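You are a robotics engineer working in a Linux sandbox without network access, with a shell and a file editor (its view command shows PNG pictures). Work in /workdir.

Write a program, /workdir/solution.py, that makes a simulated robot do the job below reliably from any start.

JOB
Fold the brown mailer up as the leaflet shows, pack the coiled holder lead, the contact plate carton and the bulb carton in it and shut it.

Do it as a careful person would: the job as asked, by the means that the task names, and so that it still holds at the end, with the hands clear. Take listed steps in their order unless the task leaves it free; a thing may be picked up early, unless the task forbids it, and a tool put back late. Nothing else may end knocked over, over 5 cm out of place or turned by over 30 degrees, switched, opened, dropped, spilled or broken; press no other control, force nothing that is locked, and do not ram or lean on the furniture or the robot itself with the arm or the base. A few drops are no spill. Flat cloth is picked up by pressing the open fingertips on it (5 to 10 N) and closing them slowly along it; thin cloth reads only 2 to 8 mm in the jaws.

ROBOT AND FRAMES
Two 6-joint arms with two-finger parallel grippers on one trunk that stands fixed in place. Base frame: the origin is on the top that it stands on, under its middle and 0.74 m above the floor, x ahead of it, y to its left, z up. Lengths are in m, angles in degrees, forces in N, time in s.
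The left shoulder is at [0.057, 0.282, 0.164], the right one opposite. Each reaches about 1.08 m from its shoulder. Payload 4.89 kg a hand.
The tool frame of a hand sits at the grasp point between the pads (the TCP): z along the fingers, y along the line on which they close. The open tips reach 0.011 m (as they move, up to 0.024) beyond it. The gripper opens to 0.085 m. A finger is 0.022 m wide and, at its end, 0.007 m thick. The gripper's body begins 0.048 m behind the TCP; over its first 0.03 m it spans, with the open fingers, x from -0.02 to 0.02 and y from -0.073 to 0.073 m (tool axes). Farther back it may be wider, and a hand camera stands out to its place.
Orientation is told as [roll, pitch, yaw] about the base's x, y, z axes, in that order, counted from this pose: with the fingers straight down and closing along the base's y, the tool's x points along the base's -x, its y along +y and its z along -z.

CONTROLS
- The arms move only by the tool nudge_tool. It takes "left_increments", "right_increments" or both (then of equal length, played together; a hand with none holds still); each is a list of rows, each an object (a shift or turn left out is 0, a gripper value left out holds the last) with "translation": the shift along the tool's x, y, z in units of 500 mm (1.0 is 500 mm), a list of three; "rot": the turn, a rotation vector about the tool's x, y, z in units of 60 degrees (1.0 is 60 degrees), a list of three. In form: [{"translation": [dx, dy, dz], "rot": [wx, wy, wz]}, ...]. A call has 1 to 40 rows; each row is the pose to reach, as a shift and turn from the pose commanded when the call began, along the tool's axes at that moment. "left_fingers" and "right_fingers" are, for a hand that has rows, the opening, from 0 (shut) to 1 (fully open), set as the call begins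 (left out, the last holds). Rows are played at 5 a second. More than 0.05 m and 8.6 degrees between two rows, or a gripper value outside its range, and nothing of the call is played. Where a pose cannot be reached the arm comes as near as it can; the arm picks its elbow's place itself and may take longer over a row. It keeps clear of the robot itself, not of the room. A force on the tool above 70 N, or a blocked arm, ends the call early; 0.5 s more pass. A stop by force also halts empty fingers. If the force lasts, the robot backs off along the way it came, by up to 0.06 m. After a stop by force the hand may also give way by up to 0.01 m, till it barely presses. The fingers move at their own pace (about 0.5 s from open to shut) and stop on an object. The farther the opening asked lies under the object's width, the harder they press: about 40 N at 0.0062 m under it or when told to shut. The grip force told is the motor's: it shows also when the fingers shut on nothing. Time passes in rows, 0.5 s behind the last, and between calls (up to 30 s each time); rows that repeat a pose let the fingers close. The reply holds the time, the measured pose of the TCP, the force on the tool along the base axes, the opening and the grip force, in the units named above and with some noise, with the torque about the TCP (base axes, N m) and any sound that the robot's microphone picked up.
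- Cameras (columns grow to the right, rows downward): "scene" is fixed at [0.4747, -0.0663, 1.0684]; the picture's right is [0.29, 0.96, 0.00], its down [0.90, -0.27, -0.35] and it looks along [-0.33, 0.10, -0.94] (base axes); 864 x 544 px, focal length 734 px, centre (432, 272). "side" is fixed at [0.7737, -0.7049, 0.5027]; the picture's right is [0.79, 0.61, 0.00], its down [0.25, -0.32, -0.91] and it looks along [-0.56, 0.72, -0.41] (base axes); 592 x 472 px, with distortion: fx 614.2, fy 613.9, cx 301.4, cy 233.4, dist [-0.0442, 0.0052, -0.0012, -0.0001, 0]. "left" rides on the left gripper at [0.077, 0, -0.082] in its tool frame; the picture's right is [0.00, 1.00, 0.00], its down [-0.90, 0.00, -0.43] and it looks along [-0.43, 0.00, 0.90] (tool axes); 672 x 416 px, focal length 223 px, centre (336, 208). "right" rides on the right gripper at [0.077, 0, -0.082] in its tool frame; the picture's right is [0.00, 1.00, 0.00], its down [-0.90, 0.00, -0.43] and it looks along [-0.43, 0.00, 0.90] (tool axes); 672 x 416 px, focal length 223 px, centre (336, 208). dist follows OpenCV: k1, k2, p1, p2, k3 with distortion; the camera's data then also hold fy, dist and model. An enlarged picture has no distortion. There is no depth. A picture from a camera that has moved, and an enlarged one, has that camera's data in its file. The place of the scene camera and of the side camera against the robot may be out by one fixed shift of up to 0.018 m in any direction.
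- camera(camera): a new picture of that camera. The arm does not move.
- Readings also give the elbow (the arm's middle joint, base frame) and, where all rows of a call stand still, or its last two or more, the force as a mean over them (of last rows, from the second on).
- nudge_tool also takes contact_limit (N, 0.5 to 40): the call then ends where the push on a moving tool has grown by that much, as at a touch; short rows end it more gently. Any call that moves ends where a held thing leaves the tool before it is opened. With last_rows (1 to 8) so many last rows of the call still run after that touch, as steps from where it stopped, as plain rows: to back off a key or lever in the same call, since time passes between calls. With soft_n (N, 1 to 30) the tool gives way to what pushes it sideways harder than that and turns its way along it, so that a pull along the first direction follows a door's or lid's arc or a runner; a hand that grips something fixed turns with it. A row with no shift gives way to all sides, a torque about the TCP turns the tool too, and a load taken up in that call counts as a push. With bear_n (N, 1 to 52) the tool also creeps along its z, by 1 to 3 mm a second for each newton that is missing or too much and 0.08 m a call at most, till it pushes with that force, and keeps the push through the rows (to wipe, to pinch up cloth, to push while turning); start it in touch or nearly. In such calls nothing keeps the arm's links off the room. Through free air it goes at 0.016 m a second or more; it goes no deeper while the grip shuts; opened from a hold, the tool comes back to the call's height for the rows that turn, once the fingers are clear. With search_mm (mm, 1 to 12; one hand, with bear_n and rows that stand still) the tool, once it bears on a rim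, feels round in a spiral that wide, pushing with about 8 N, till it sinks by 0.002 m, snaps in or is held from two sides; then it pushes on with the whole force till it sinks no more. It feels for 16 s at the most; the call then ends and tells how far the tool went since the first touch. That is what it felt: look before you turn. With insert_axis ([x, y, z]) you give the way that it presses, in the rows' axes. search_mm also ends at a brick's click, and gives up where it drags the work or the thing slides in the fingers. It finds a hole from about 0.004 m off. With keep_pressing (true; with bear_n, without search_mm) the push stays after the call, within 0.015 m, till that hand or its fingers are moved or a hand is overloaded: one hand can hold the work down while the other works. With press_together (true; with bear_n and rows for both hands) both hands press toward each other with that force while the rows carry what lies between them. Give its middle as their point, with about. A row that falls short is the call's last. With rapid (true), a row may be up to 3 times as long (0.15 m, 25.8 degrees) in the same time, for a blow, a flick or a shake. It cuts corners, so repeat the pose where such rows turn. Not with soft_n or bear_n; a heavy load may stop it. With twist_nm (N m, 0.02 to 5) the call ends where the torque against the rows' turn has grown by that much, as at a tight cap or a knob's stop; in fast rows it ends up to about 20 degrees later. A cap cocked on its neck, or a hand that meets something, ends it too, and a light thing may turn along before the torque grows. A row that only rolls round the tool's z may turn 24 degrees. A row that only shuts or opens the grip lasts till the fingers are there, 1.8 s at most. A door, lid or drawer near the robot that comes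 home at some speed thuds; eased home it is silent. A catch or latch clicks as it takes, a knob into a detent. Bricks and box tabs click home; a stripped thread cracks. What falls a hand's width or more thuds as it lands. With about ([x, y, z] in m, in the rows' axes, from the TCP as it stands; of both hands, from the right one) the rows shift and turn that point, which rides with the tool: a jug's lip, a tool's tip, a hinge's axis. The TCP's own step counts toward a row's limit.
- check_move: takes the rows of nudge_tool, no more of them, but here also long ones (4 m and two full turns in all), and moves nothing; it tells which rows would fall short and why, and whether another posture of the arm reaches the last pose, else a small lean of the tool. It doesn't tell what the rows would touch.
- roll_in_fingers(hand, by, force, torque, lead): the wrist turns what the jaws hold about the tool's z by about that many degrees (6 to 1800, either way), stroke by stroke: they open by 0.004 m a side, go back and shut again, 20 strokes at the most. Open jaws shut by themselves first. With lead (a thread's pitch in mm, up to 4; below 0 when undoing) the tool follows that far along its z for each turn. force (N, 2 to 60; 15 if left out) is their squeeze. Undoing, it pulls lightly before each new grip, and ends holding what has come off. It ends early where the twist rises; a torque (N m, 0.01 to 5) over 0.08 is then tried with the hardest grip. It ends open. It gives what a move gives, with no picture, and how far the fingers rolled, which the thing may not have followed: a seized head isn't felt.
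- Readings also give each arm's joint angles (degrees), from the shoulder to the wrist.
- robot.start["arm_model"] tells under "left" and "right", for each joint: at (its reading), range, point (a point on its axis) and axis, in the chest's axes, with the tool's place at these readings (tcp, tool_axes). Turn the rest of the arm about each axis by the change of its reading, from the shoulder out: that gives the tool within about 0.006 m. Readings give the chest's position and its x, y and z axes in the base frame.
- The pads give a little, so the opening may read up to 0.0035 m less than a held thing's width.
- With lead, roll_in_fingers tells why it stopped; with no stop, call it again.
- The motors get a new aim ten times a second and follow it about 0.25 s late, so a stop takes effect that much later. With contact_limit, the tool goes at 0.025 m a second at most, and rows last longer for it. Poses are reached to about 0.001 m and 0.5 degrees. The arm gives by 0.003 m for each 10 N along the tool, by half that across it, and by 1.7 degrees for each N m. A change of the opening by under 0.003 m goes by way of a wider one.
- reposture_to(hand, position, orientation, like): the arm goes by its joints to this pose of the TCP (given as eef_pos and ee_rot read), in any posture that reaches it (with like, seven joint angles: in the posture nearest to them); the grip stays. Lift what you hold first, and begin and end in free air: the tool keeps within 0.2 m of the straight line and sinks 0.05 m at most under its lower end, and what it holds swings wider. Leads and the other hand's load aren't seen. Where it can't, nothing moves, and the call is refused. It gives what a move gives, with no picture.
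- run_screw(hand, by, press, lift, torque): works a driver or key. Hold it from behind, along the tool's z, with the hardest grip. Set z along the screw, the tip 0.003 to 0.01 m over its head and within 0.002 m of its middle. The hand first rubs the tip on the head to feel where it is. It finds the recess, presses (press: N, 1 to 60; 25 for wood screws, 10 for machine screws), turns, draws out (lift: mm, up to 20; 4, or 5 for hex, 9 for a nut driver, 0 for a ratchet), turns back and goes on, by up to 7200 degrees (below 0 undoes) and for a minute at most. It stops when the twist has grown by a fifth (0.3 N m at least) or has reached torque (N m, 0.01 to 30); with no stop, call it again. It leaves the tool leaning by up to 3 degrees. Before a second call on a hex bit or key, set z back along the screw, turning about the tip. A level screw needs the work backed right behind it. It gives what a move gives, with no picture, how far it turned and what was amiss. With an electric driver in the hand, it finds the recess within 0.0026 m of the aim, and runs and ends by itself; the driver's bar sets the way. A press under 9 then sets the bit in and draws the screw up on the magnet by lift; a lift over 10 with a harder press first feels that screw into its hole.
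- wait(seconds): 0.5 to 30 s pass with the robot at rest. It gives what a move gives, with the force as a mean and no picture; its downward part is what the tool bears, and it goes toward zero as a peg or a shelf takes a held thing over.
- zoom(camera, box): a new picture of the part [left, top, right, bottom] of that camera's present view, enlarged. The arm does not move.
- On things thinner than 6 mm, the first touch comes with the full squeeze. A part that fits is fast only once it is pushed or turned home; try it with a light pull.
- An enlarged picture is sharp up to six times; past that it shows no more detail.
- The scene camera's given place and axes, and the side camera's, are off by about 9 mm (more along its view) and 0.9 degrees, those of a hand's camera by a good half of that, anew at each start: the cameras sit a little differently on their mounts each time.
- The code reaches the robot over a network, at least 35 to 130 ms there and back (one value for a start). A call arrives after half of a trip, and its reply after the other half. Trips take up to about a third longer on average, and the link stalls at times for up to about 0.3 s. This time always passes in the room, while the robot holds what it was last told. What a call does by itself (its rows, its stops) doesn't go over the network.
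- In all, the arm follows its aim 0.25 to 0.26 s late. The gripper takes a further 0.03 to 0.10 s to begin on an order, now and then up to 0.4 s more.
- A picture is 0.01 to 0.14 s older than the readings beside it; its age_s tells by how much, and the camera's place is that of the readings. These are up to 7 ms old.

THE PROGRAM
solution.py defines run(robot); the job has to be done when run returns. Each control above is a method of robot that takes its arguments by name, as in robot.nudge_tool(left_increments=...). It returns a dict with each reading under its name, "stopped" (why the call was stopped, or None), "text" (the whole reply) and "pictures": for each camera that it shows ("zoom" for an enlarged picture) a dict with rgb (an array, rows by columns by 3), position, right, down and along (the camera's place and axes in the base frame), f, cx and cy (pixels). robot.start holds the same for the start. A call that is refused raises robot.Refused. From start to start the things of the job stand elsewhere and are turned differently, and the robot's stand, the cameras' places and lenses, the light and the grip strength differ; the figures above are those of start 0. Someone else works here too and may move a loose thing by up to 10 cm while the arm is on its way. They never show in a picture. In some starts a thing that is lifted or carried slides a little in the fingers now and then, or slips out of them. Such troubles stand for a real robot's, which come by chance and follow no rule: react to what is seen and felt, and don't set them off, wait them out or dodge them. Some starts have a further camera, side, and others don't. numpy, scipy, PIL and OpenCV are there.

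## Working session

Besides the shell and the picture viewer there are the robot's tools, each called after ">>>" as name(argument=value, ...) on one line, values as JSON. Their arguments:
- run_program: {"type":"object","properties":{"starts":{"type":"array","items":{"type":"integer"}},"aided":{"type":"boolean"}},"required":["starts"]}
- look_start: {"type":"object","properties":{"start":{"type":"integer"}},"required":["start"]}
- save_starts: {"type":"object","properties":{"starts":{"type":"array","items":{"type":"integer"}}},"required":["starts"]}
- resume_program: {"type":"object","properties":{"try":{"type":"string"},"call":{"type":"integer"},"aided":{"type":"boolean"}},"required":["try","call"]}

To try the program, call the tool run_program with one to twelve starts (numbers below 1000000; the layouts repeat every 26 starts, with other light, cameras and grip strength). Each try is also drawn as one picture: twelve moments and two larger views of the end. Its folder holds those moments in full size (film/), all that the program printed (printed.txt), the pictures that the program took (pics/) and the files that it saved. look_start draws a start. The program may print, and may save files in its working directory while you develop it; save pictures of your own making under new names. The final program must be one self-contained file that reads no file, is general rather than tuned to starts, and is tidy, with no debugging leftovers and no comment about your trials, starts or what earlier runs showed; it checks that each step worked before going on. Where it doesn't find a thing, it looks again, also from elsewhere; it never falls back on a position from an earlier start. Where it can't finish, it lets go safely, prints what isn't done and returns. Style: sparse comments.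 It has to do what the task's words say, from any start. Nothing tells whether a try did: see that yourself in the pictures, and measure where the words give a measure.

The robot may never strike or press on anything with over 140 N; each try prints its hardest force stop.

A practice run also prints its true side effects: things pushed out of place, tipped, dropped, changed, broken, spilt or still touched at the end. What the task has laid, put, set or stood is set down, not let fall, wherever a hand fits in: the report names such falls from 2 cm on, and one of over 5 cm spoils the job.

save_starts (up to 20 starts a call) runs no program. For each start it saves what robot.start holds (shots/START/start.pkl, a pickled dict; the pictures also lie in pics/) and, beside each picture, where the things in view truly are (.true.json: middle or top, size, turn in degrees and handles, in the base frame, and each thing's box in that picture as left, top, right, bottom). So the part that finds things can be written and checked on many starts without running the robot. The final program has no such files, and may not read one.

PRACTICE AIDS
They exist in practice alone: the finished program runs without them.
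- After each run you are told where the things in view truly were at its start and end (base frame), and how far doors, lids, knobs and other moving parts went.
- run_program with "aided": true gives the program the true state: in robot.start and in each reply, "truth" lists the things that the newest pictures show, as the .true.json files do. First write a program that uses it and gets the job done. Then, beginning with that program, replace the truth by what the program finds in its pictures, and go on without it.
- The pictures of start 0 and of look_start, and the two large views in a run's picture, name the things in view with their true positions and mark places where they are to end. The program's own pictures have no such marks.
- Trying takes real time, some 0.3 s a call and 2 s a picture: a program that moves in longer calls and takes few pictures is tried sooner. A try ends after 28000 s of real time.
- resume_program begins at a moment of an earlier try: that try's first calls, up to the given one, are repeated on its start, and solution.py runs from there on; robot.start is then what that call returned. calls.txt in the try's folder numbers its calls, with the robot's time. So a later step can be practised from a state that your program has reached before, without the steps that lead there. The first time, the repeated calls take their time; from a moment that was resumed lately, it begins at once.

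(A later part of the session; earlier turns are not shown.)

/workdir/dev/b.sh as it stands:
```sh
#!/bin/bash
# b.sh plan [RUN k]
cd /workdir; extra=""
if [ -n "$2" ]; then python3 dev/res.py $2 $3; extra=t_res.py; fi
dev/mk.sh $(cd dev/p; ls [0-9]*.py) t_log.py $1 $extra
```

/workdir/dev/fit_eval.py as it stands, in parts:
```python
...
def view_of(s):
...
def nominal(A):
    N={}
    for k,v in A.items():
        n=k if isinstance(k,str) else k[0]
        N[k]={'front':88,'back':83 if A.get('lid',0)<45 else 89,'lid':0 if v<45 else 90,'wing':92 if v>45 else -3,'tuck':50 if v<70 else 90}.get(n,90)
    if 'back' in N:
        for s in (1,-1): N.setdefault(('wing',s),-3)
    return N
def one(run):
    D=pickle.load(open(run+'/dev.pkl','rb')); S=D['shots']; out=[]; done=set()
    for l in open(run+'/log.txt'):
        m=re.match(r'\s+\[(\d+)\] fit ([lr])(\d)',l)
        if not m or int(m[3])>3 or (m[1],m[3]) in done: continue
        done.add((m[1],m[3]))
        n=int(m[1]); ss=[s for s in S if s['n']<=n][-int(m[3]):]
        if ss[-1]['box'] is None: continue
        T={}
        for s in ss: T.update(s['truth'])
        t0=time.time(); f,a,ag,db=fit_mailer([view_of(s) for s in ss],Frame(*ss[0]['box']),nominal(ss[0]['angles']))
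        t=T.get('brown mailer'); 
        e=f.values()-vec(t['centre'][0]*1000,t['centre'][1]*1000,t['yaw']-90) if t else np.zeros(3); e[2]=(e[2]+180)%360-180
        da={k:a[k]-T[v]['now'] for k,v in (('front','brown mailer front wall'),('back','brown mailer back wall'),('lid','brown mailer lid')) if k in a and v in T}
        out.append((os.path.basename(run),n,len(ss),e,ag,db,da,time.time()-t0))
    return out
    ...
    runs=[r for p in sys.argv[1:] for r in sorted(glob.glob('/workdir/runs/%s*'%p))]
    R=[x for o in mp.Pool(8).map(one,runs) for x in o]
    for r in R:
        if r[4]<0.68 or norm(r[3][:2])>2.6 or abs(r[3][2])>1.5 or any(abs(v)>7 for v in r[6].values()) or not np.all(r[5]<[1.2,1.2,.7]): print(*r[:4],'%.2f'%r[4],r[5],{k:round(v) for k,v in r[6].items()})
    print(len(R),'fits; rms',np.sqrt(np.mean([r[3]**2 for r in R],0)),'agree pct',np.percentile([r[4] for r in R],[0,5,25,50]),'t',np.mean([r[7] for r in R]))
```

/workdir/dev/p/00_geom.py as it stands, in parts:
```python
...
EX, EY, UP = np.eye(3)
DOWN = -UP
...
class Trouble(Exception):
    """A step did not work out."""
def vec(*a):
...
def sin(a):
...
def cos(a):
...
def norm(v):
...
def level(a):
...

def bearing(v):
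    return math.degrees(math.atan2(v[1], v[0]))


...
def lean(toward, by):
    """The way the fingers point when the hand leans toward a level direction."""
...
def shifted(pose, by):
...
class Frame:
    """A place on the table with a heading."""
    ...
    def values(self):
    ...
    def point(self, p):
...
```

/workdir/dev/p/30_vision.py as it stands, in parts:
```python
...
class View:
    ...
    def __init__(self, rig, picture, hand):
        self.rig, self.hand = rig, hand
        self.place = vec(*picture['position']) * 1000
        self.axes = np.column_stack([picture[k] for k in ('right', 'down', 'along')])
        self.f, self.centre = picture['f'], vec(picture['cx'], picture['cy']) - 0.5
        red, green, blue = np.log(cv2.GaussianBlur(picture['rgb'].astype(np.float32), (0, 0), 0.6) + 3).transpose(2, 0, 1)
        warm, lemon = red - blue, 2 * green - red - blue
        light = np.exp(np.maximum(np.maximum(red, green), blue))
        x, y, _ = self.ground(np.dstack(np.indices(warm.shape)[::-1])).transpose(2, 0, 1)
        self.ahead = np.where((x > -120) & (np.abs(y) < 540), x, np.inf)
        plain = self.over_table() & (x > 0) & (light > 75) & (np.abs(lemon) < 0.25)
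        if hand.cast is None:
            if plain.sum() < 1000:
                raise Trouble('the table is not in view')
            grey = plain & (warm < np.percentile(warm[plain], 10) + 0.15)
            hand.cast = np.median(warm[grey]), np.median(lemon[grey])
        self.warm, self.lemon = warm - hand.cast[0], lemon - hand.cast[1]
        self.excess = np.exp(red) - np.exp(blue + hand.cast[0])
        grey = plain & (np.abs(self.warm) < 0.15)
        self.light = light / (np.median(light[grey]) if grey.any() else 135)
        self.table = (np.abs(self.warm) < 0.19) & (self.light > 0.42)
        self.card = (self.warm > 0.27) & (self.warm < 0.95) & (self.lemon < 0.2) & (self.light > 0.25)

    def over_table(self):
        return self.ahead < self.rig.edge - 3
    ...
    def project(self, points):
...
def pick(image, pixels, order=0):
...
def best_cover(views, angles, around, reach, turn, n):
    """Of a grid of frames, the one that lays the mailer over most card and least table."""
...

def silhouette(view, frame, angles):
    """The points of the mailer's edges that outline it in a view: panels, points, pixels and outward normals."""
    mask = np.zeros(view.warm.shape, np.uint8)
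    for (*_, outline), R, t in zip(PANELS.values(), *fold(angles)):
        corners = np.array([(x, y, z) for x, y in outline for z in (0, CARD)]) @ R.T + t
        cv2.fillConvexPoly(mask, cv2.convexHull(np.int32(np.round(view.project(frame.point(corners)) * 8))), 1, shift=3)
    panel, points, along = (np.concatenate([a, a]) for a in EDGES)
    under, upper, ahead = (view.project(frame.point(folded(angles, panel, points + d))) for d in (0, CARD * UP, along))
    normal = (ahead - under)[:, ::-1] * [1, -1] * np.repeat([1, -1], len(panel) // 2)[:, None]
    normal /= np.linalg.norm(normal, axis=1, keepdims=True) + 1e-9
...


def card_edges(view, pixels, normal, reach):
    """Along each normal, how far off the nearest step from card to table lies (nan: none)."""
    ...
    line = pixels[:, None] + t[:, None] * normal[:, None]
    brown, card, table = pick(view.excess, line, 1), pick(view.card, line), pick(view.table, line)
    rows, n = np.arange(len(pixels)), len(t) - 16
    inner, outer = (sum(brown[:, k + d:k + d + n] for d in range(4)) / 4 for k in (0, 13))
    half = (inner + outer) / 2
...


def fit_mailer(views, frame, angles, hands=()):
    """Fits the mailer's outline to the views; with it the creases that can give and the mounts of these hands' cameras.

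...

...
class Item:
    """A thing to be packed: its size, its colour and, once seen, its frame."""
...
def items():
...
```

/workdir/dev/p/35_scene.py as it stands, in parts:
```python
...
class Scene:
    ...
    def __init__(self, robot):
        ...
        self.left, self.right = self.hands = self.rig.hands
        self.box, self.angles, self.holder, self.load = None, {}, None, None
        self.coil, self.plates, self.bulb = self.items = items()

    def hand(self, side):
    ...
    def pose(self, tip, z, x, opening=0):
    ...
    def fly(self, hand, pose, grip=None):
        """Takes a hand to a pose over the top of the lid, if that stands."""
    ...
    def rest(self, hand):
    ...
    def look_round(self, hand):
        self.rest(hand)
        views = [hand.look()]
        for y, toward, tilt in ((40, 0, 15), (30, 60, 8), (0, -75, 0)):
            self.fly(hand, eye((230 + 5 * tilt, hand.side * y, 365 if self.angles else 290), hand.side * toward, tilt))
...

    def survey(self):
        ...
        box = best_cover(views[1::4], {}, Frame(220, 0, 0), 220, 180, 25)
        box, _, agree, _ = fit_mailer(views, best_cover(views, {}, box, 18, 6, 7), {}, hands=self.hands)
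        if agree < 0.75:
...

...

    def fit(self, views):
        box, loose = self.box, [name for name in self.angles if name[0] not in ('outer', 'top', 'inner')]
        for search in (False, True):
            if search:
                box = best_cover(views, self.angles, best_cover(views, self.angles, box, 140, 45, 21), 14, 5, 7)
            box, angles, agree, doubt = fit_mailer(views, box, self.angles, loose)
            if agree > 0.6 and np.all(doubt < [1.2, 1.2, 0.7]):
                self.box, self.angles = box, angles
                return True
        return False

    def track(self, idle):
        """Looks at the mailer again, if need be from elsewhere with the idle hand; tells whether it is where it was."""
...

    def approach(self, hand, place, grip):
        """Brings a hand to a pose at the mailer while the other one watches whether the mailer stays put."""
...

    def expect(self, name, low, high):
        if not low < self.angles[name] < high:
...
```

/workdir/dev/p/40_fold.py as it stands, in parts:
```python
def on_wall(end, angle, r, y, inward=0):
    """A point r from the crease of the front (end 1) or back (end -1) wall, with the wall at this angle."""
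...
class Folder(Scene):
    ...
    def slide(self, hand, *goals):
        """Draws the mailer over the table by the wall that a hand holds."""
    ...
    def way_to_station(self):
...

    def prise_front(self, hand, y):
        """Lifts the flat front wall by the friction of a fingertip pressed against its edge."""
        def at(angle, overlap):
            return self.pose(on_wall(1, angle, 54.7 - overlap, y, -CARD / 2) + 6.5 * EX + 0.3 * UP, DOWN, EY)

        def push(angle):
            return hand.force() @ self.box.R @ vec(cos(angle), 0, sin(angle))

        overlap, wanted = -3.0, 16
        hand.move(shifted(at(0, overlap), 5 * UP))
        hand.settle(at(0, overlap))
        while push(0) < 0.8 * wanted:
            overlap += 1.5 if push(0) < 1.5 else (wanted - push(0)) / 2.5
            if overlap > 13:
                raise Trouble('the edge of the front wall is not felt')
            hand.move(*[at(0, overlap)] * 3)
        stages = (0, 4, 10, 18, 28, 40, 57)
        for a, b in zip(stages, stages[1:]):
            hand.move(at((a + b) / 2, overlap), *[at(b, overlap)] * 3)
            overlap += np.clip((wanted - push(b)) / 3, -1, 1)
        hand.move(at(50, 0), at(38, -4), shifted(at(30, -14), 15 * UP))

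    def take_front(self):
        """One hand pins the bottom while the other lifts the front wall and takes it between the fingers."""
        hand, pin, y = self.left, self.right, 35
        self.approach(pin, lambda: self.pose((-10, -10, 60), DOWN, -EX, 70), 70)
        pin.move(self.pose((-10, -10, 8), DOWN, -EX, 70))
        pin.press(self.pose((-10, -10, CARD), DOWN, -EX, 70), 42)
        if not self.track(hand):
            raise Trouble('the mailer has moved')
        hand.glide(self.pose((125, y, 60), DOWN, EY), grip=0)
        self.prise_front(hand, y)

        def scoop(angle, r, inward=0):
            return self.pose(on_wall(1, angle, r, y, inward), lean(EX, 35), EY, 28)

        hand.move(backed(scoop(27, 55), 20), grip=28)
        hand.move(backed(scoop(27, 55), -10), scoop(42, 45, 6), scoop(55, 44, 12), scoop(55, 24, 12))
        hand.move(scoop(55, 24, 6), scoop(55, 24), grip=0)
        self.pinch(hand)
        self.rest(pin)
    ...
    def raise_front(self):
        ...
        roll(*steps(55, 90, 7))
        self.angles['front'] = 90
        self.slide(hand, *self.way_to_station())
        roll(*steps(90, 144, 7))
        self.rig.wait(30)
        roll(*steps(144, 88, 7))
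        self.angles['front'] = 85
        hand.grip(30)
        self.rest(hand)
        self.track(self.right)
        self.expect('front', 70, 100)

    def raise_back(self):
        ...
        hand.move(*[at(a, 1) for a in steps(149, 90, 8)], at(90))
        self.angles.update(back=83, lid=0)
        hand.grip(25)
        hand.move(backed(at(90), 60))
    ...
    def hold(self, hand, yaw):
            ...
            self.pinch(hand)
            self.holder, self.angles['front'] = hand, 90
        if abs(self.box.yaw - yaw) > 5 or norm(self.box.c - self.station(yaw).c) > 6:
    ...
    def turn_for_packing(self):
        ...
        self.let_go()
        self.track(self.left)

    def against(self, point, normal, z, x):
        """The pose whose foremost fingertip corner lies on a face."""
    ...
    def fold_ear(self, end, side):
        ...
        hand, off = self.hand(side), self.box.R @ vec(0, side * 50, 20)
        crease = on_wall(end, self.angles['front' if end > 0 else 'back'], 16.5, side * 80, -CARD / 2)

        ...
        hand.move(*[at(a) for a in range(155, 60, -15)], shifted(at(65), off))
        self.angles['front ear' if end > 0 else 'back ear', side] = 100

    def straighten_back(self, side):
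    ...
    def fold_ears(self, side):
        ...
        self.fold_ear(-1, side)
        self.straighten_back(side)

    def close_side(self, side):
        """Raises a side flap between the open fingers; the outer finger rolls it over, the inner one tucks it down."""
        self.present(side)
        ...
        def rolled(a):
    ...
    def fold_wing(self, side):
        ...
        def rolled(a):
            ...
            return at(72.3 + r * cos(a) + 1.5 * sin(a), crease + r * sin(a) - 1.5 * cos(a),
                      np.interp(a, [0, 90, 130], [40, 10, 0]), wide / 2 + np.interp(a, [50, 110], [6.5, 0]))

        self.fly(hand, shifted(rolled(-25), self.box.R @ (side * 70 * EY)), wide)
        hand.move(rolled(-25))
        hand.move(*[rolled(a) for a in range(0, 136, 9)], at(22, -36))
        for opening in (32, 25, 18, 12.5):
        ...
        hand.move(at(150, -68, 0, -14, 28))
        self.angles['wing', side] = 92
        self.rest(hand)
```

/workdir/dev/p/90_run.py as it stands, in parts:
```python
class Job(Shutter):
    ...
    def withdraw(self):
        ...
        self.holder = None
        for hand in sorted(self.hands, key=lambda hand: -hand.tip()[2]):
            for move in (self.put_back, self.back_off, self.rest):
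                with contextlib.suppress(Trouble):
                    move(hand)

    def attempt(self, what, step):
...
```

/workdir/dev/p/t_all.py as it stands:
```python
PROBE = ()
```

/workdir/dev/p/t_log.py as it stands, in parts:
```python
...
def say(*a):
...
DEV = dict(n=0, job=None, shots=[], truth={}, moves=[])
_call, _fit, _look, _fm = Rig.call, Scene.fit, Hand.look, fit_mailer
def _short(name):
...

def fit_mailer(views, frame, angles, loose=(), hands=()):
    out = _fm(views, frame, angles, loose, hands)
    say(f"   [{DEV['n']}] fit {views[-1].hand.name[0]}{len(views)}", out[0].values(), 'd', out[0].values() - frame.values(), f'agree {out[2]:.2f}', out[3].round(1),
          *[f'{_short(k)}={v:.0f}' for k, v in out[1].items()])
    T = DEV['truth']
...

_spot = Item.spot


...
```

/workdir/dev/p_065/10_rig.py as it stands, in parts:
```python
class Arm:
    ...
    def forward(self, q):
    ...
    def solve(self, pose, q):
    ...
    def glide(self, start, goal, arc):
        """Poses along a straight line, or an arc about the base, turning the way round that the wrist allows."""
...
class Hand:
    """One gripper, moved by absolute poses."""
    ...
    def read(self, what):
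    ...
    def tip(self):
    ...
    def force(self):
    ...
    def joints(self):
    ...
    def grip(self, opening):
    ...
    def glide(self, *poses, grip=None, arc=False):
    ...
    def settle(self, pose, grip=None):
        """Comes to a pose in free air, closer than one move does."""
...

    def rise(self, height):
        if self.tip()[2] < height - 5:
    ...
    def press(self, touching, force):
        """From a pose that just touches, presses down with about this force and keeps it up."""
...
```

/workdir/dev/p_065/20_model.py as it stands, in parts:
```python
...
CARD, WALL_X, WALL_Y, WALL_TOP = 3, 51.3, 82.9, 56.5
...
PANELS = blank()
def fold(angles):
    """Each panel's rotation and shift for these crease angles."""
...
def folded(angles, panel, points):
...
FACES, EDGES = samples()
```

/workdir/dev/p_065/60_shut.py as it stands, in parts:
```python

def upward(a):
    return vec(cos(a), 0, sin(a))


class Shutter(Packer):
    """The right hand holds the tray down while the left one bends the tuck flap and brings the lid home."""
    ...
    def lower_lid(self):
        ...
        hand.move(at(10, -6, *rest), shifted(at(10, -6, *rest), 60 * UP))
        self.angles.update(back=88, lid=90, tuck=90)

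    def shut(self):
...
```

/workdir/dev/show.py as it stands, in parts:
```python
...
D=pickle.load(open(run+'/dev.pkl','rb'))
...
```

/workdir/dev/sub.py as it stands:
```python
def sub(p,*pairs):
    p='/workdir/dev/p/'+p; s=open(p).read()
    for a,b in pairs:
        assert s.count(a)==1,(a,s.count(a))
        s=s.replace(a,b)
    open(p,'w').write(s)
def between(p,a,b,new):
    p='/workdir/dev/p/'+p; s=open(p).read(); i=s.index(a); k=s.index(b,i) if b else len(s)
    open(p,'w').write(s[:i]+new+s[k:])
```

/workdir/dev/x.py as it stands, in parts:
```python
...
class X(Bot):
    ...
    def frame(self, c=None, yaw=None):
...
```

```bash
cd /workdir && sed -i 's/mp.Pool(8)/mp.Pool(2)/' dev/fit_eval.py && python3 - <<'EOF'
s=open('/workdir/dev/fit_eval.py').read()
s=s.replace("    if 'back' in N:\n","    if 'front' in N:\n        for s in (1,-1): N.setdefault(('front ear',s),-4)\n    if 'back' in N:\n")
s=s.replace("        t0=time.time(); f,a,ag,db=fit_mailer([view_of(s) for s in ss],Frame(*ss[0]['box']),nominal(ss[0]['angles']))\n",
"""        t0=time.time(); V=[view_of(s) for s in ss]; f0=Frame(*ss[0]['box']); N=nominal(ss[0]['angles'])
        if os.environ.get('SHIFT'):
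            rs=np.random.RandomState(n); f0=Frame(*(f0.values()+np.r_[rs.uniform(12,100)*level(rs.uniform(0,360))[:2],rs.normal()*8]))
        f,a,ag,db=fit_mailer(V,f0,N)
        if os.environ.get('SHIFT')=='2' and ag<0.58: f,a,ag,db=fit_mailer(V,best_cover(V,N,best_cover(V,N,f,140,45,21),14,5,7),N)
""")
s=s.replace("    for r in R:\n","""    if os.environ.get('SHIFT'):
        W=[r for r in R if norm(r[3][:2])>5 or abs(r[3][2])>3]
        print(len(R),len(W),'wrong; agree',np.percentile([r[4] for r in W],[50,90,95,99,100]))
        for r in sorted(W,key=lambda r:-r[4])[:10]: print(*r[:4],'%.2f'%r[4],r[5])
        sys.exit()
    for r in R:
""")
open('/workdir/dev/fit_eval.py','w').write(s)
EOF
export OMP_NUM_THREADS=1; python3 dev/fit_eval.py 065 066; SHIFT=1 python3 dev/fit_eval.py 065 066;  SHIFT=2 python3 dev/fit_eval.py 065 066_start0 066_start3
```

```text
065_start11 110 1 [-0.37  1.68  0.81] 0.67 [0.51 0.43 0.19] {'front': 2}
065_start2 91 1 [-2.25  1.42  0.66] 0.69 [0.51 0.42 0.19] {'front': 3}
065_start2 103 2 [-0.4   1.67  0.95] 0.67 [0.31 0.26 0.15] {'front': 3, 'back': -1, 'lid': 0}
065_start2 112 2 [0.79 0.5  0.63] 0.66 [0.22 0.27 0.11] {'front': 1, 'back': -1, 'lid': 1}
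066_start0 207 2 [ 0.36 -0.9   0.18] 0.63 [0.19 0.29 0.12] {'front': 1, 'back': 0, 'lid': 0}
066_start3 229 2 [0.36 0.08 0.07] 0.61 [0.2  0.35 0.19] {'front': -2, 'back': 2, 'lid': 1}
066_start4 155 1 [-2.35  0.16  0.71] 0.66 [0.49 0.38 0.17] {'front': 2}
066_start4 167 2 [-0.01 -0.25  0.5 ] 0.64 [0.32 0.24 0.15] {'front': 3, 'back': -1, 'lid': 0}
066_start6 120 1 [-3.24  1.15  1.11] 0.62 [0.5  0.36 0.17] {'front': 3}
066_start8 176 1 [-2.74  1.28  0.75] 0.73 [0.53 0.41 0.19] {'front': 2}
205 fits; rms [0.87 0.82 0.35] agree pct [0.61 0.7  0.83 0.88] t 0.3464113223843458
205 127 wrong; agree [0.07 0.28 0.34 0.58 0.63]
066_start1 153 3 [-31.64   0.71  -0.34] 0.63 [1.11 0.18 0.14]
066_start6 370 2 [ 0.55 20.99  0.  ] 0.61 [0.17 1.16 0.11]
066_start8 425 2 [-0.36 57.67  0.98] 0.47 [0.2  1.89 0.18]
065_start11 125 2 [17.55  2.54  0.04] 0.47 [4.54 0.47 0.12]
066_start0 460 2 [  1.49 -67.88  -0.1 ] 0.39 [0.22 1.16 0.19]
065_start2 218 2 [48.27 27.08 -0.  ] 0.38 [7.35 3.84 0.4 ]
065_start23 142 2 [-80.25  -5.5    0.95] 0.34 [13.93  1.2   0.23]
065_start11 176 2 [ 4.26 15.43  8.27] 0.32 [0.57 1.83 1.18]
066_start8 251 2 [10.91  8.94 -1.92] 0.31 [2.31 1.91 0.65]
066_start3 316 2 [ -0.81 -46.8   -0.43] 0.29 [0.2  1.83 0.24]
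115 11 wrong; agree [0.16 0.25 0.26 0.26 0.26]
065_start23 255 2 [-146.2   138.86  -53.36] 0.26 [1.37 1.03 0.28]
066_start0 382 2 [-41.77 -13.22 -51.51] 0.25 [0.39 0.71 0.43]
065_start11 275 2 [-40.43 -11.08 -53.39] 0.23 [0.55 0.79 0.53]
066_start3 316 2 [-34.69 -15.46  41.21] 0.22 [0.7  0.51 0.87]
065_start23 298 2 [-44.37 -23.51 -55.73] 0.19 [0.43 0.54 0.31]
066_start3 339 2 [-33.47  -4.12 -36.81] 0.16 [0.71 0.84 0.45]
066_start3 297 2 [-28.28  36.   -53.75] 0.14 [0.4  0.38 0.46]
066_start3 223 2 [ -94.21 -116.67   51.76] 0.13 [1.48 1.29 0.85]
066_start0 257 2 [ -77.19 -104.9    56.46] 0.12 [2.08 1.59 0.25]
065_start2 218 2 [-96.01  96.31 -52.7 ] 0.11 [1.87 1.77 0.59]
```

```bash
cd /workdir && sed -i "s/if os.environ.get('F'): f,a,ag,db=fit_mailer(\[v\],f,a,.*/if os.environ.get('F'): f,a,ag,db=fit_mailer([v],f,a)/" dev/show.py && F=1 python3 dev/show.py 066_start6 120,131,132,140,141 2 800; grep -A1 'fit' runs/066_start6/log.txt | sed -n 7,20p | cut -c1-160
```

```text
        true [0.196, -0.016, 0.002] 29.0
--
   [118] fit r2 [269.3   1.3  95.4] d [-1.2  1.3  0.4] agree 0.70 [0.4 0.3 0.1] front=88
        true [0.271, 0.0, 0.002] -265.0 F=86 lo=-2
--
   [120] fit l1 [267.8   1.2  96.1] d [-1.5 -0.1  0.6] agree 0.61 [0.6 0.4 0.2] front=88
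        true [0.271, 0.0, 0.002] -265.0 lo=-2 F=86
   [132] fit r2 [269.6   3.7  95.7] d [ 1.8  2.6 -0.4] agree 0.73 [0.5 0.3 0.2] front=88 back=80 lid=2
        true [0.27, 0.004, 0.002] -265.0 F=85 B=83
--
   [135] fit r2 [272.5   3.8  95.3] d [ 2.9  0.1 -0.4] agree 0.77 [0.3 0.2 0.1] front=86 back=82 lid=0
        true [0.27, 0.004, 0.002] -265.0 F=85 B=83
   [141] fit r2 [269.9  10.   62.2] d [-0.6  0.   0.2] agree 0.78 [0.2 0.2 0.1] front=89 back=79 lid=0
        true [0.268, 0.011, 0.002] 62.0 F=89 B=80
```

View /tmp/a.png

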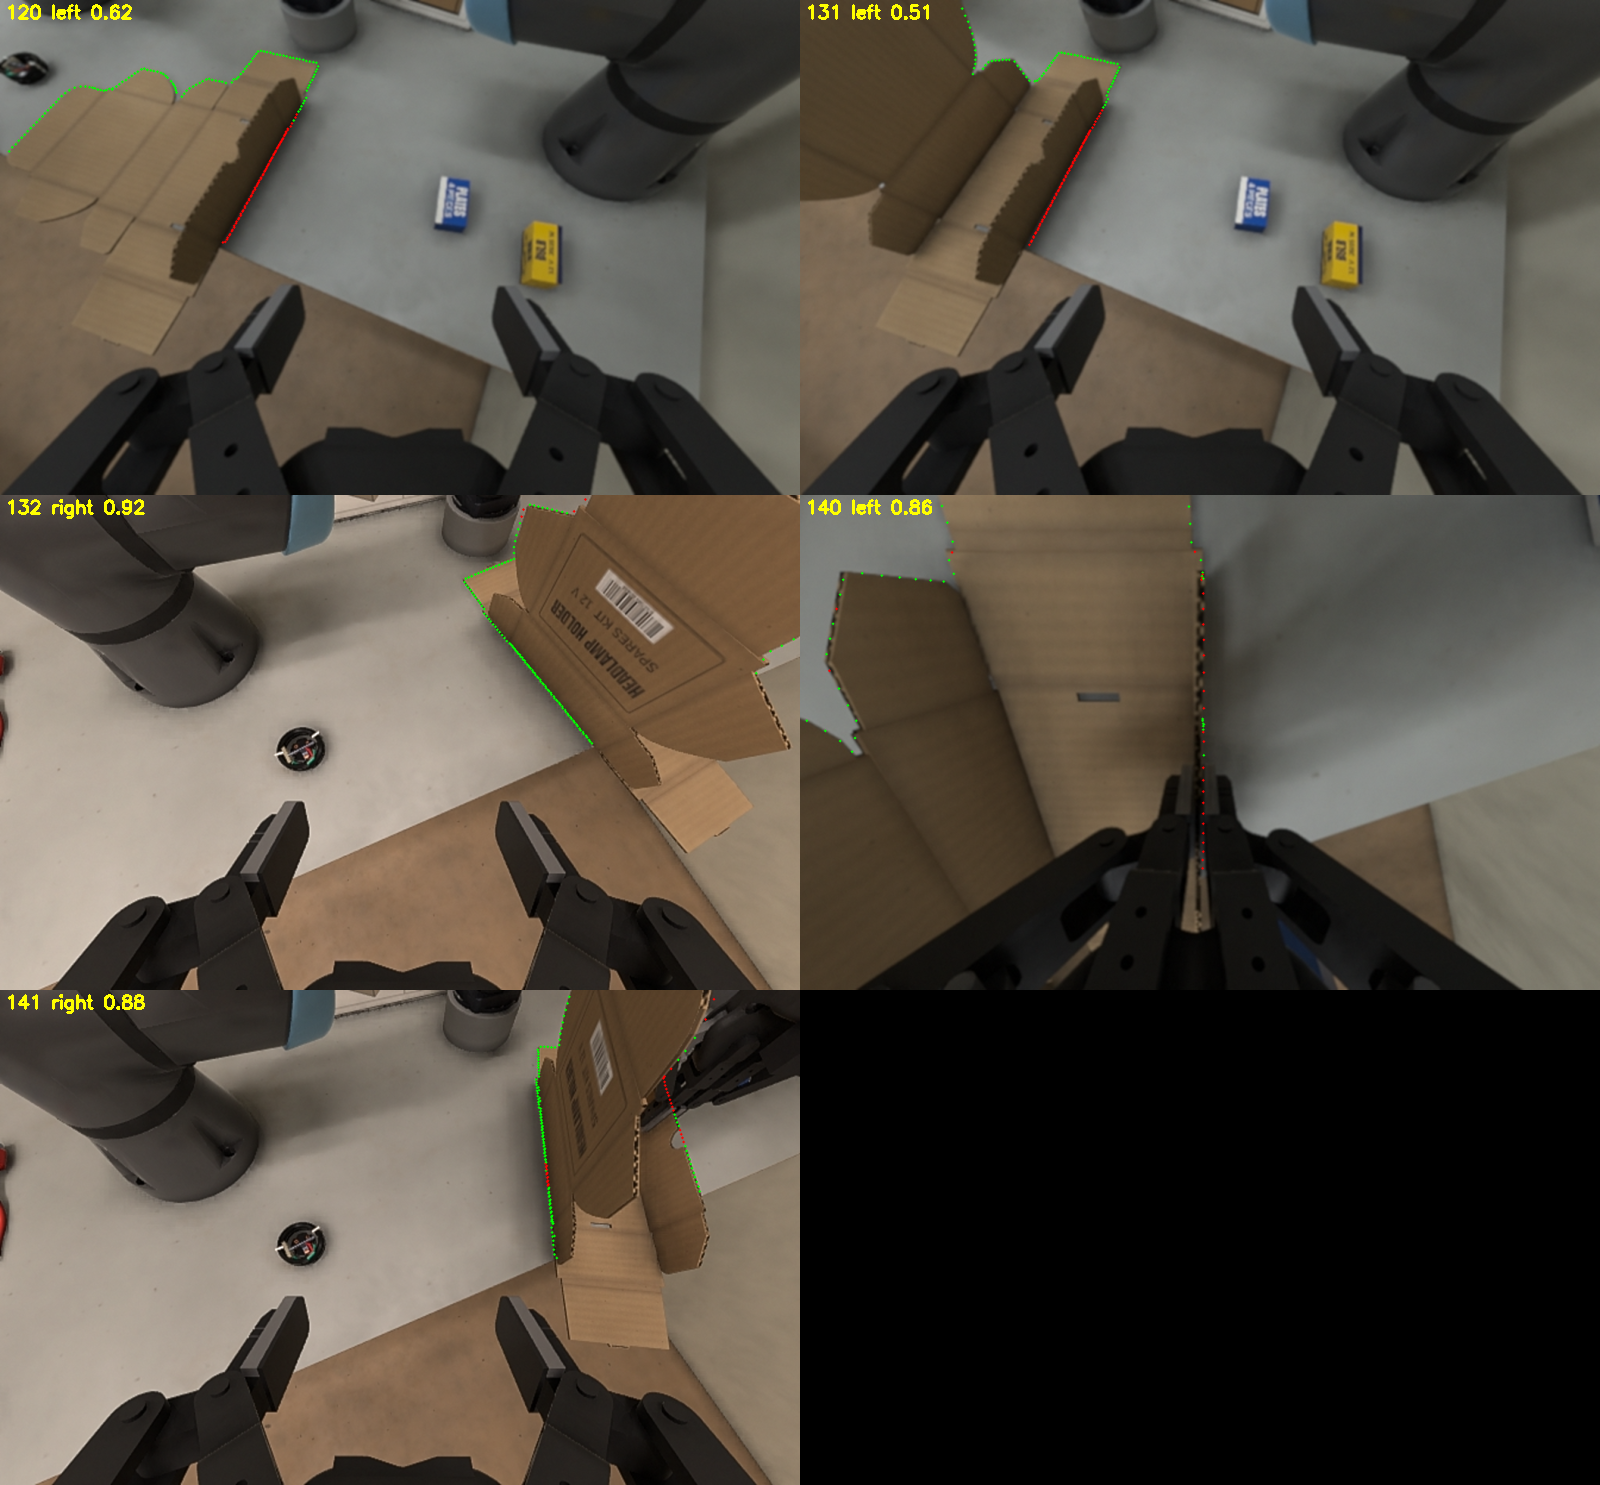

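```bash
cd /workdir && cat > /tmp/t.py <<'EOF'
import sys; sys.argv=['x','066_start6','0']; __name__='x'
exec(open('/workdir/dev/show.py').read())
s=[s for s in D['shots'] if s['n']==120][0]; v=view_of(s)
f,a,ag,db=fit_mailer([v],Frame(*s['box']),s['angles'])
_,_,px,n=silhouette(v,f,a); off=card_edges(v,px,n,2)
bad=np.flatnonzero(np.isnan(off))
for i in bad[[5,25,45]]:
    line=px[i]+np.arange(-6,8)[:,None]*n[i]
    print(px[i],n[i])
    for k in ('warm','lemon','light','excess','card','table'): print(k,pick(getattr(v,k),line))
EOF
python3 /tmp/t.py
```

```text
[233.91 121.79] [0.88 0.48]
warm [0.58 0.59 0.62 0.61 0.48 0.33 0.12 0.07 0.03 0.02 0.03 0.02 0.02 0.02]
lemon [ 0.1   0.08  0.11  0.13  0.12  0.07  0.03  0.   -0.04 -0.03 -0.01 -0.01  0.01  0.03]
light [0.37 0.36 0.34 0.32 0.29 0.28 0.34 0.37 0.41 0.42 0.44 0.46 0.5  0.54]
excess [20.26 19.68 19.47 18.19 13.53  9.82  4.8   3.04  1.62  0.88  1.39  1.28  1.38  1.49]
card [1. 1. 1. 1. 1. 1. 0. 0. 0. 0. 0. 0. 0. 0.]
table [0. 0. 0. 0. 0. 0. 0. 0. 0. 1. 1. 1. 1. 1.]
[201.52 180.62] [0.88 0.48]
warm [0.64 0.64 0.59 0.49 0.21 0.1  0.03 0.03 0.03 0.02 0.02 0.02 0.02 0.02]
lemon [ 0.2   0.21  0.19  0.12  0.03  0.01  0.    0.    0.    0.    0.02 -0.   -0.01 -0.01]
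light [0.33 0.31 0.27 0.26 0.29 0.34 0.39 0.39 0.42 0.43 0.47 0.5  0.55 0.57]
excess [19.62 18.44 15.   12.55  6.78  3.85  1.36  1.36  1.29  1.17  1.27  1.27  1.57  1.3 ]
card [1. 0. 1. 1. 0. 0. 0. 0. 0. 0. 0. 0. 0. 0.]
table [0. 0. 0. 0. 0. 0. 0. 0. 0. 1. 1. 1. 1. 1.]
[212.33 160.48] [0.88 0.48]
warm [ 0.63  0.64  0.57  0.5   0.27  0.27  0.13  0.04  0.02  0.02  0.01  0.02  0.01 -0.  ]
lemon [ 0.13  0.13  0.16  0.16  0.11  0.11  0.04  0.03  0.01 -0.02  0.   -0.    0.   -0.01]
light [0.37 0.35 0.3  0.28 0.28 0.28 0.31 0.36 0.4  0.43 0.46 0.49 0.52 0.54]
excess [21.59 20.33 16.24 13.57  8.33  8.33  4.78  1.65  1.11  0.92  0.73  0.91  0.57 -0.08]
card [1. 1. 1. 1. 1. 1. 0. 0. 0. 0. 0. 0. 0. 0.]
table [0. 0. 0. 0. 0. 0. 0. 0. 0. 1. 1. 1. 1. 1.]
```

```bash
cd /workdir && cat > /tmp/e.py <<'EOF'
exec(open('/workdir/dev/sub.py').read())
sub('30_vision.py',
("        self.table = (np.abs(self.warm) < 0.19) & (self.light > 0.42)\n","        self.shade = (np.abs(self.warm) < 0.19) & (self.light > 0.3)\n        self.table = self.shade & (self.light > 0.42)\n"),
("(self.lemon < 0.2) & (self.light > 0.25)\n\n","(self.lemon < 0.25) & (self.light > 0.22)\n\n"),
("pick(view.card, line), pick(view.table, line)\n    rows","pick(view.card, line), pick(view.shade, line)\n    rows"))
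EOF
python3 /tmp/e.py; export OMP_NUM_THREADS=1; python3 dev/fit_eval.py 065 066
```

```text
205 fits; rms [0.87 0.8  0.31] agree pct [0.73 0.79 0.88 0.93] t 0.3811008244025998
```

```bash
cd /workdir && cat > /tmp/e.py <<'EOF'
exec(open('/workdir/dev/sub.py').read())
between('30_vision.py','def silhouette(','    panel, points, along =','''def covered(view, frame, angles):
    mask = np.zeros(view.warm.shape, np.uint8)
    for (*_, outline), R, t in zip(PANELS.values(), *fold(angles)):
        corners = np.array([(x, y, z) for x, y in outline for z in (0, CARD)]) @ R.T + t
        cv2.fillConvexPoly(mask, cv2.convexHull(np.int32(np.round(view.project(frame.point(corners)) * 8))), 1, shift=3)
    return mask


def sticks_out(views, frame, angles, other):
    """Whether card is seen where the mailer with these angles has none, but one with the other angles would."""
    points, votes = frame.point(folded(other, *FACES)), 0
    for view in views:
        beside = view.over_table() & (cv2.dilate(covered(view, frame, angles), np.ones((9, 9))) == 0)
        votes += pick(beside * (view.card * 1.0 - view.table), view.project(points)).sum()
    return votes > 2


def silhouette(view, frame, angles):
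    """The points of the mailer's edges that outline it in a view: panels, points, pixels and outward normals."""
    mask = covered(view, frame, angles)
''')
sub('35_scene.py',
("self.box, self.angles, self.holder, self.load = None, {}, None, None\n","self.box, self.angles, self.holder, self.load = None, {}, None, None\n        self.views, self.measured = [], {}\n"),
("fit_mailer(views, best_cover(views, {}, box, 18, 6, 7), {}, hands=self.hands)","fit_mailer(views, best_cover(views, {}, box, 18, 6, 7), {}, self.hands)"))
between('35_scene.py','    def fit(self, views):','    def track(','''    def fit(self, views):
        for turn in (0, 12, 45):
            box = self.box
            if turn:
                box = best_cover(views, self.angles, best_cover(views, self.angles, box, 120, turn, 21), 14, 5, 7)
            box, measured, agree, doubt = fit_mailer(views, box, self.angles)
            if agree > 0.6 and doubt.max() < 0.85:
                self.box, self.measured, self.views = box, measured, views
                return True
        return False

''')
between('35_scene.py','    def expect(self','','''    def confirm(self, idle, bent):
        """Takes creases to be bent to these angles, once the cameras show their flaps gone from where they were."""
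        before, self.angles = self.angles, {**self.angles, **bent}
        try:
            self.track(idle)
            if any(sticks_out(self.views, self.box, self.angles, {**self.angles, name: before.get(name, 0)}) for name in bent):
                raise Trouble('a flap has sprung back')
        except Trouble:
            self.angles = before
            raise
''')
between('40_fold.py','    def prise_front(','        def scoop(','''    def prise_front(self, hand, y):
        """Lifts the flat front wall by the friction of a fingertip pressed against its edge."""
        def at(angle, overlap):
            return self.pose(on_wall(1, angle, 54.7 - overlap, y, -CARD / 2) + 6.5 * EX + 1.2 * DOWN, DOWN, EY)

        def push(angle):
            return hand.force() @ self.box.R @ upward(angle)

        overlap, wanted = -5.0, 17
        hand.move(shifted(at(0, -9), 5 * UP))
        hand.move(at(0, -8), *[at(0, overlap)] * 3)
        while push(0) < 0.85 * wanted:
            overlap += min(3, (wanted - push(0)) / 2.5)
            if overlap > 15:
                raise Trouble('the edge of the front wall is not felt')
            hand.move(*[at(0, overlap)] * 3)
        stages = (0, 4, 10, 18, 28, 40, 57)
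        for a, b in zip(stages, stages[1:]):
            hand.move(at((a + b) / 2, overlap), *[at(b, overlap)] * 3)
            if b < 20 and push(b) < 2:
                raise Trouble('the front wall slipped off the finger')
            overlap += np.clip((wanted - push(b)) / 3, -1, 1)
        hand.move(at(50, 0), at(38, -4), shifted(at(30, -14), 15 * UP))

    def take_front(self):
        """One hand pins the bottom while the other lifts the front wall and takes it between the fingers."""
        hand, pin, y = self.left, self.right, 35

        def pinning(up):
            return self.pose((-12, 0, CARD + 3 + up), lean(-EX, 16), -EX, 70)

        self.approach(pin, lambda: pinning(55), 70)
        pin.move(pinning(5))
        pin.press(pinning(0), 42)
        if not self.track(hand):
            raise Trouble('the mailer has moved')
        hand.glide(self.pose((125, y, 60), DOWN, EY), grip=0)
        self.prise_front(hand, y)

''')
sub('40_fold.py',
("        self.angles['front'] = 90\n        self.slide(hand, *self.way_to_station())\n","        self.slide(hand, *self.way_to_station())\n"),
("""        self.angles['front'] = 85
        hand.grip(30)
        self.rest(hand)
        self.track(self.right)
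        self.expect('front', 70, 100)
""","""        hand.grip(30)
        self.rest(hand)
        self.confirm(self.right, {'front': 87})
"""),
("        self.angles.update(back=83, lid=0)\n",""),
("""        self.track(hand)
        self.expect('back', 70, 100)
""","""        self.confirm(hand, {'back': 83, 'lid': 0, ('wing', 1): -3, ('wing', -1): -3})
"""),
("self.holder, self.angles['front'] = hand, 90","self.holder = hand"),
("crease = on_wall(end, self.angles['front' if end > 0 else 'back'], 16.5","crease = on_wall(end, 90 if end > 0 else 81, 16.5"),
("        self.angles['front ear' if end > 0 else 'back ear', side] = 100\n",""),
("        self.straighten_back(side)\n","        self.straighten_back(side)\n        self.rest(self.hand(side))\n        self.confirm(self.hand(side), {('front ear', side): 100, ('back ear', side): 100})\n"),
("                self.rest(hand)\n                self.track(hand)\n","                self.rest(hand)\n"),
("        self.fly(hand, shifted(rolled(-25), self.box.R @ (side * 70 * EY)), wide)\n        hand.move(rolled(-25))\n",
 "        self.approach(hand, lambda: at(170, -87, 12, wide / 2 + 6.5), wide)\n        hand.move(at(125, -90, 25, wide / 2 + 6.5), rolled(-20))\n"),
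("np.interp(a, [0, 90, 130], [40, 10, 0])","np.interp(a, [0, 90, 130], [35, 10, 0])"),
("        self.angles['wing', side] = 92\n        self.rest(hand)\n","        self.rest(hand)\n        self.confirm(hand, {('wing', side): 93})\n"),
)
sub('60_shut.py',("\n\ndef upward(a):\n    return vec(cos(a), 0, sin(a))\n",""),
("        self.angles.update(back=88, lid=90, tuck=90)\n",""),
("        self.track(self.left)\n        self.expect('lid', 82, 100)\n","        self.confirm(self.left, {'back': 90, 'lid': 91, 'tuck': 88})\n"))
sub('00_geom.py',("def bearing(v):","def upward(a):\n    return vec(cos(a), 0, sin(a))\n\n\ndef bearing(v):"))
sub('90_run.py',("""        for hand in sorted(self.hands, key=lambda hand: -hand.tip()[2]):
            for move in (self.put_back, self.back_off, self.rest):
                with contextlib.suppress(Trouble):
                    move(hand)
""","""        for move, hand in itertools.product((self.put_back, self.back_off, self.rest), self.hands):
            with contextlib.suppress(Trouble):
                move(hand)
"""))
sub('t_log.py',("def fit_mailer(views, frame, angles, loose=(), hands=()):\n    out = _fm(views, frame, angles, loose, hands)","def fit_mailer(views, frame, angles, hands=()):\n    out = _fm(views, frame, angles, hands)"),
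("*[f'{_short(k)}={v:.0f}' for k, v in out[1].items()])","*[f'{_short(k)}={v:.0f}' for k, v in out[1].items() if k[0] not in ('outer', 'top', 'inner')])"),
("_spot = Item.spot\n","""_spot, _split, _out = Item.spot, Hand.split, sticks_out


def split(self, poses):
    fine = _split(self, poses)
    if self.name == 'left':
        q, worst = self.joints(), (0, 0)
        for p in fine[::2] + fine[-1:]:
            r = self.arm.solve(p, q)
            if r is not None:
                q = r; P = self.arm.forward(q)[2]; worst = max(worst[0], P[2][1]), max(worst[1], P[3][1])
        if worst[0] > 488 or worst[1] > 498: say(f"   [{DEV['n']}] WALL elbow {worst[0]:.0f} fore {worst[1]:.0f}", '/'.join(f.name for f in traceback.extract_stack()[-5:-2]))
    return fine


def sticks_out(views, frame, angles, other):
    points, v = frame.point(folded(other, *FACES)), np.zeros(2)
    for view in views:
        beside = view.over_table() & (cv2.dilate(covered(view, frame, angles), np.ones((9, 9))) == 0)
        v += [pick(beside & m, view.project(points)).sum() for m in (view.card, view.table)]
    say(f"   [{DEV['n']}] out", [_short(k) for k in angles if angles[k] != other.get(k, 0)], 'card/table', v)
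    return _out(views, frame, angles, other)


Hand.split = split
"""))
EOF
python3 /tmp/e.py; dev/b.sh t_all.py; grep -n "settle" dev/p/*.py; dev/m.sh 066_start3 | grep -B3 -A1 "fold_wing.*o1[23]" | head -20
```

```text
built
dev/p/10_rig.py:168:    def settle(self, pose, grip=None):
dev/p/t_log.py:39:        fr = [f.name for f in traceback.extract_stack()[:-1] if f.name not in ('move', 'glide', 'grip', 'wait', 'run', '<module>', 'settle')]
284 logged/fold_wing l [-50.2 22.5 98.9] F[1.2 0.3 0.5] o31.9 g0
285 logged/fold_wing l [-53.2 22. 99.1] F[0.7 0. -0.3] o25.1 g0
286 logged/fold_wing l [-56.4 21.8 99.1] F[0.8 -0.4 0.2] o15.5 g0
287 logged/fold_wing l [-59.8 21.6 98.9] F[1.2 -0.3 -0.2] o12.8 g1
288 logged/fold_wing l [-54.6 22.4 99.] F[0.3 0.1 0.2] o28.0 g1
```

```bash
cd /workdir && cat > /tmp/e.py <<'EOF'
exec(open('/workdir/dev/sub.py').read())
between('10_rig.py','    def settle(','    def rise(','')
sub('35_scene.py',("""            if any(sticks_out(self.views, self.box, self.angles, {**self.angles, name: before.get(name, 0)}) for name in bent):
                raise Trouble('a flap has sprung back')
""","""            for name, part in itertools.product(bent, (0, 0.5)):
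                angle = np.interp(part, [0, 1], [before.get(name, 0), bent[name]])
                if sticks_out(self.views, self.box, self.measured, {**self.measured, name: angle}):
                    raise Trouble('a flap has sprung back')
"""))
sub('t_log.py',("    say(f\"   [{DEV['n']}] out\"","    if v.sum(): say(f\"   [{DEV['n']}] out\""))
EOF
python3 /tmp/e.py; dev/b.sh t_all.py
```

```text
built
```

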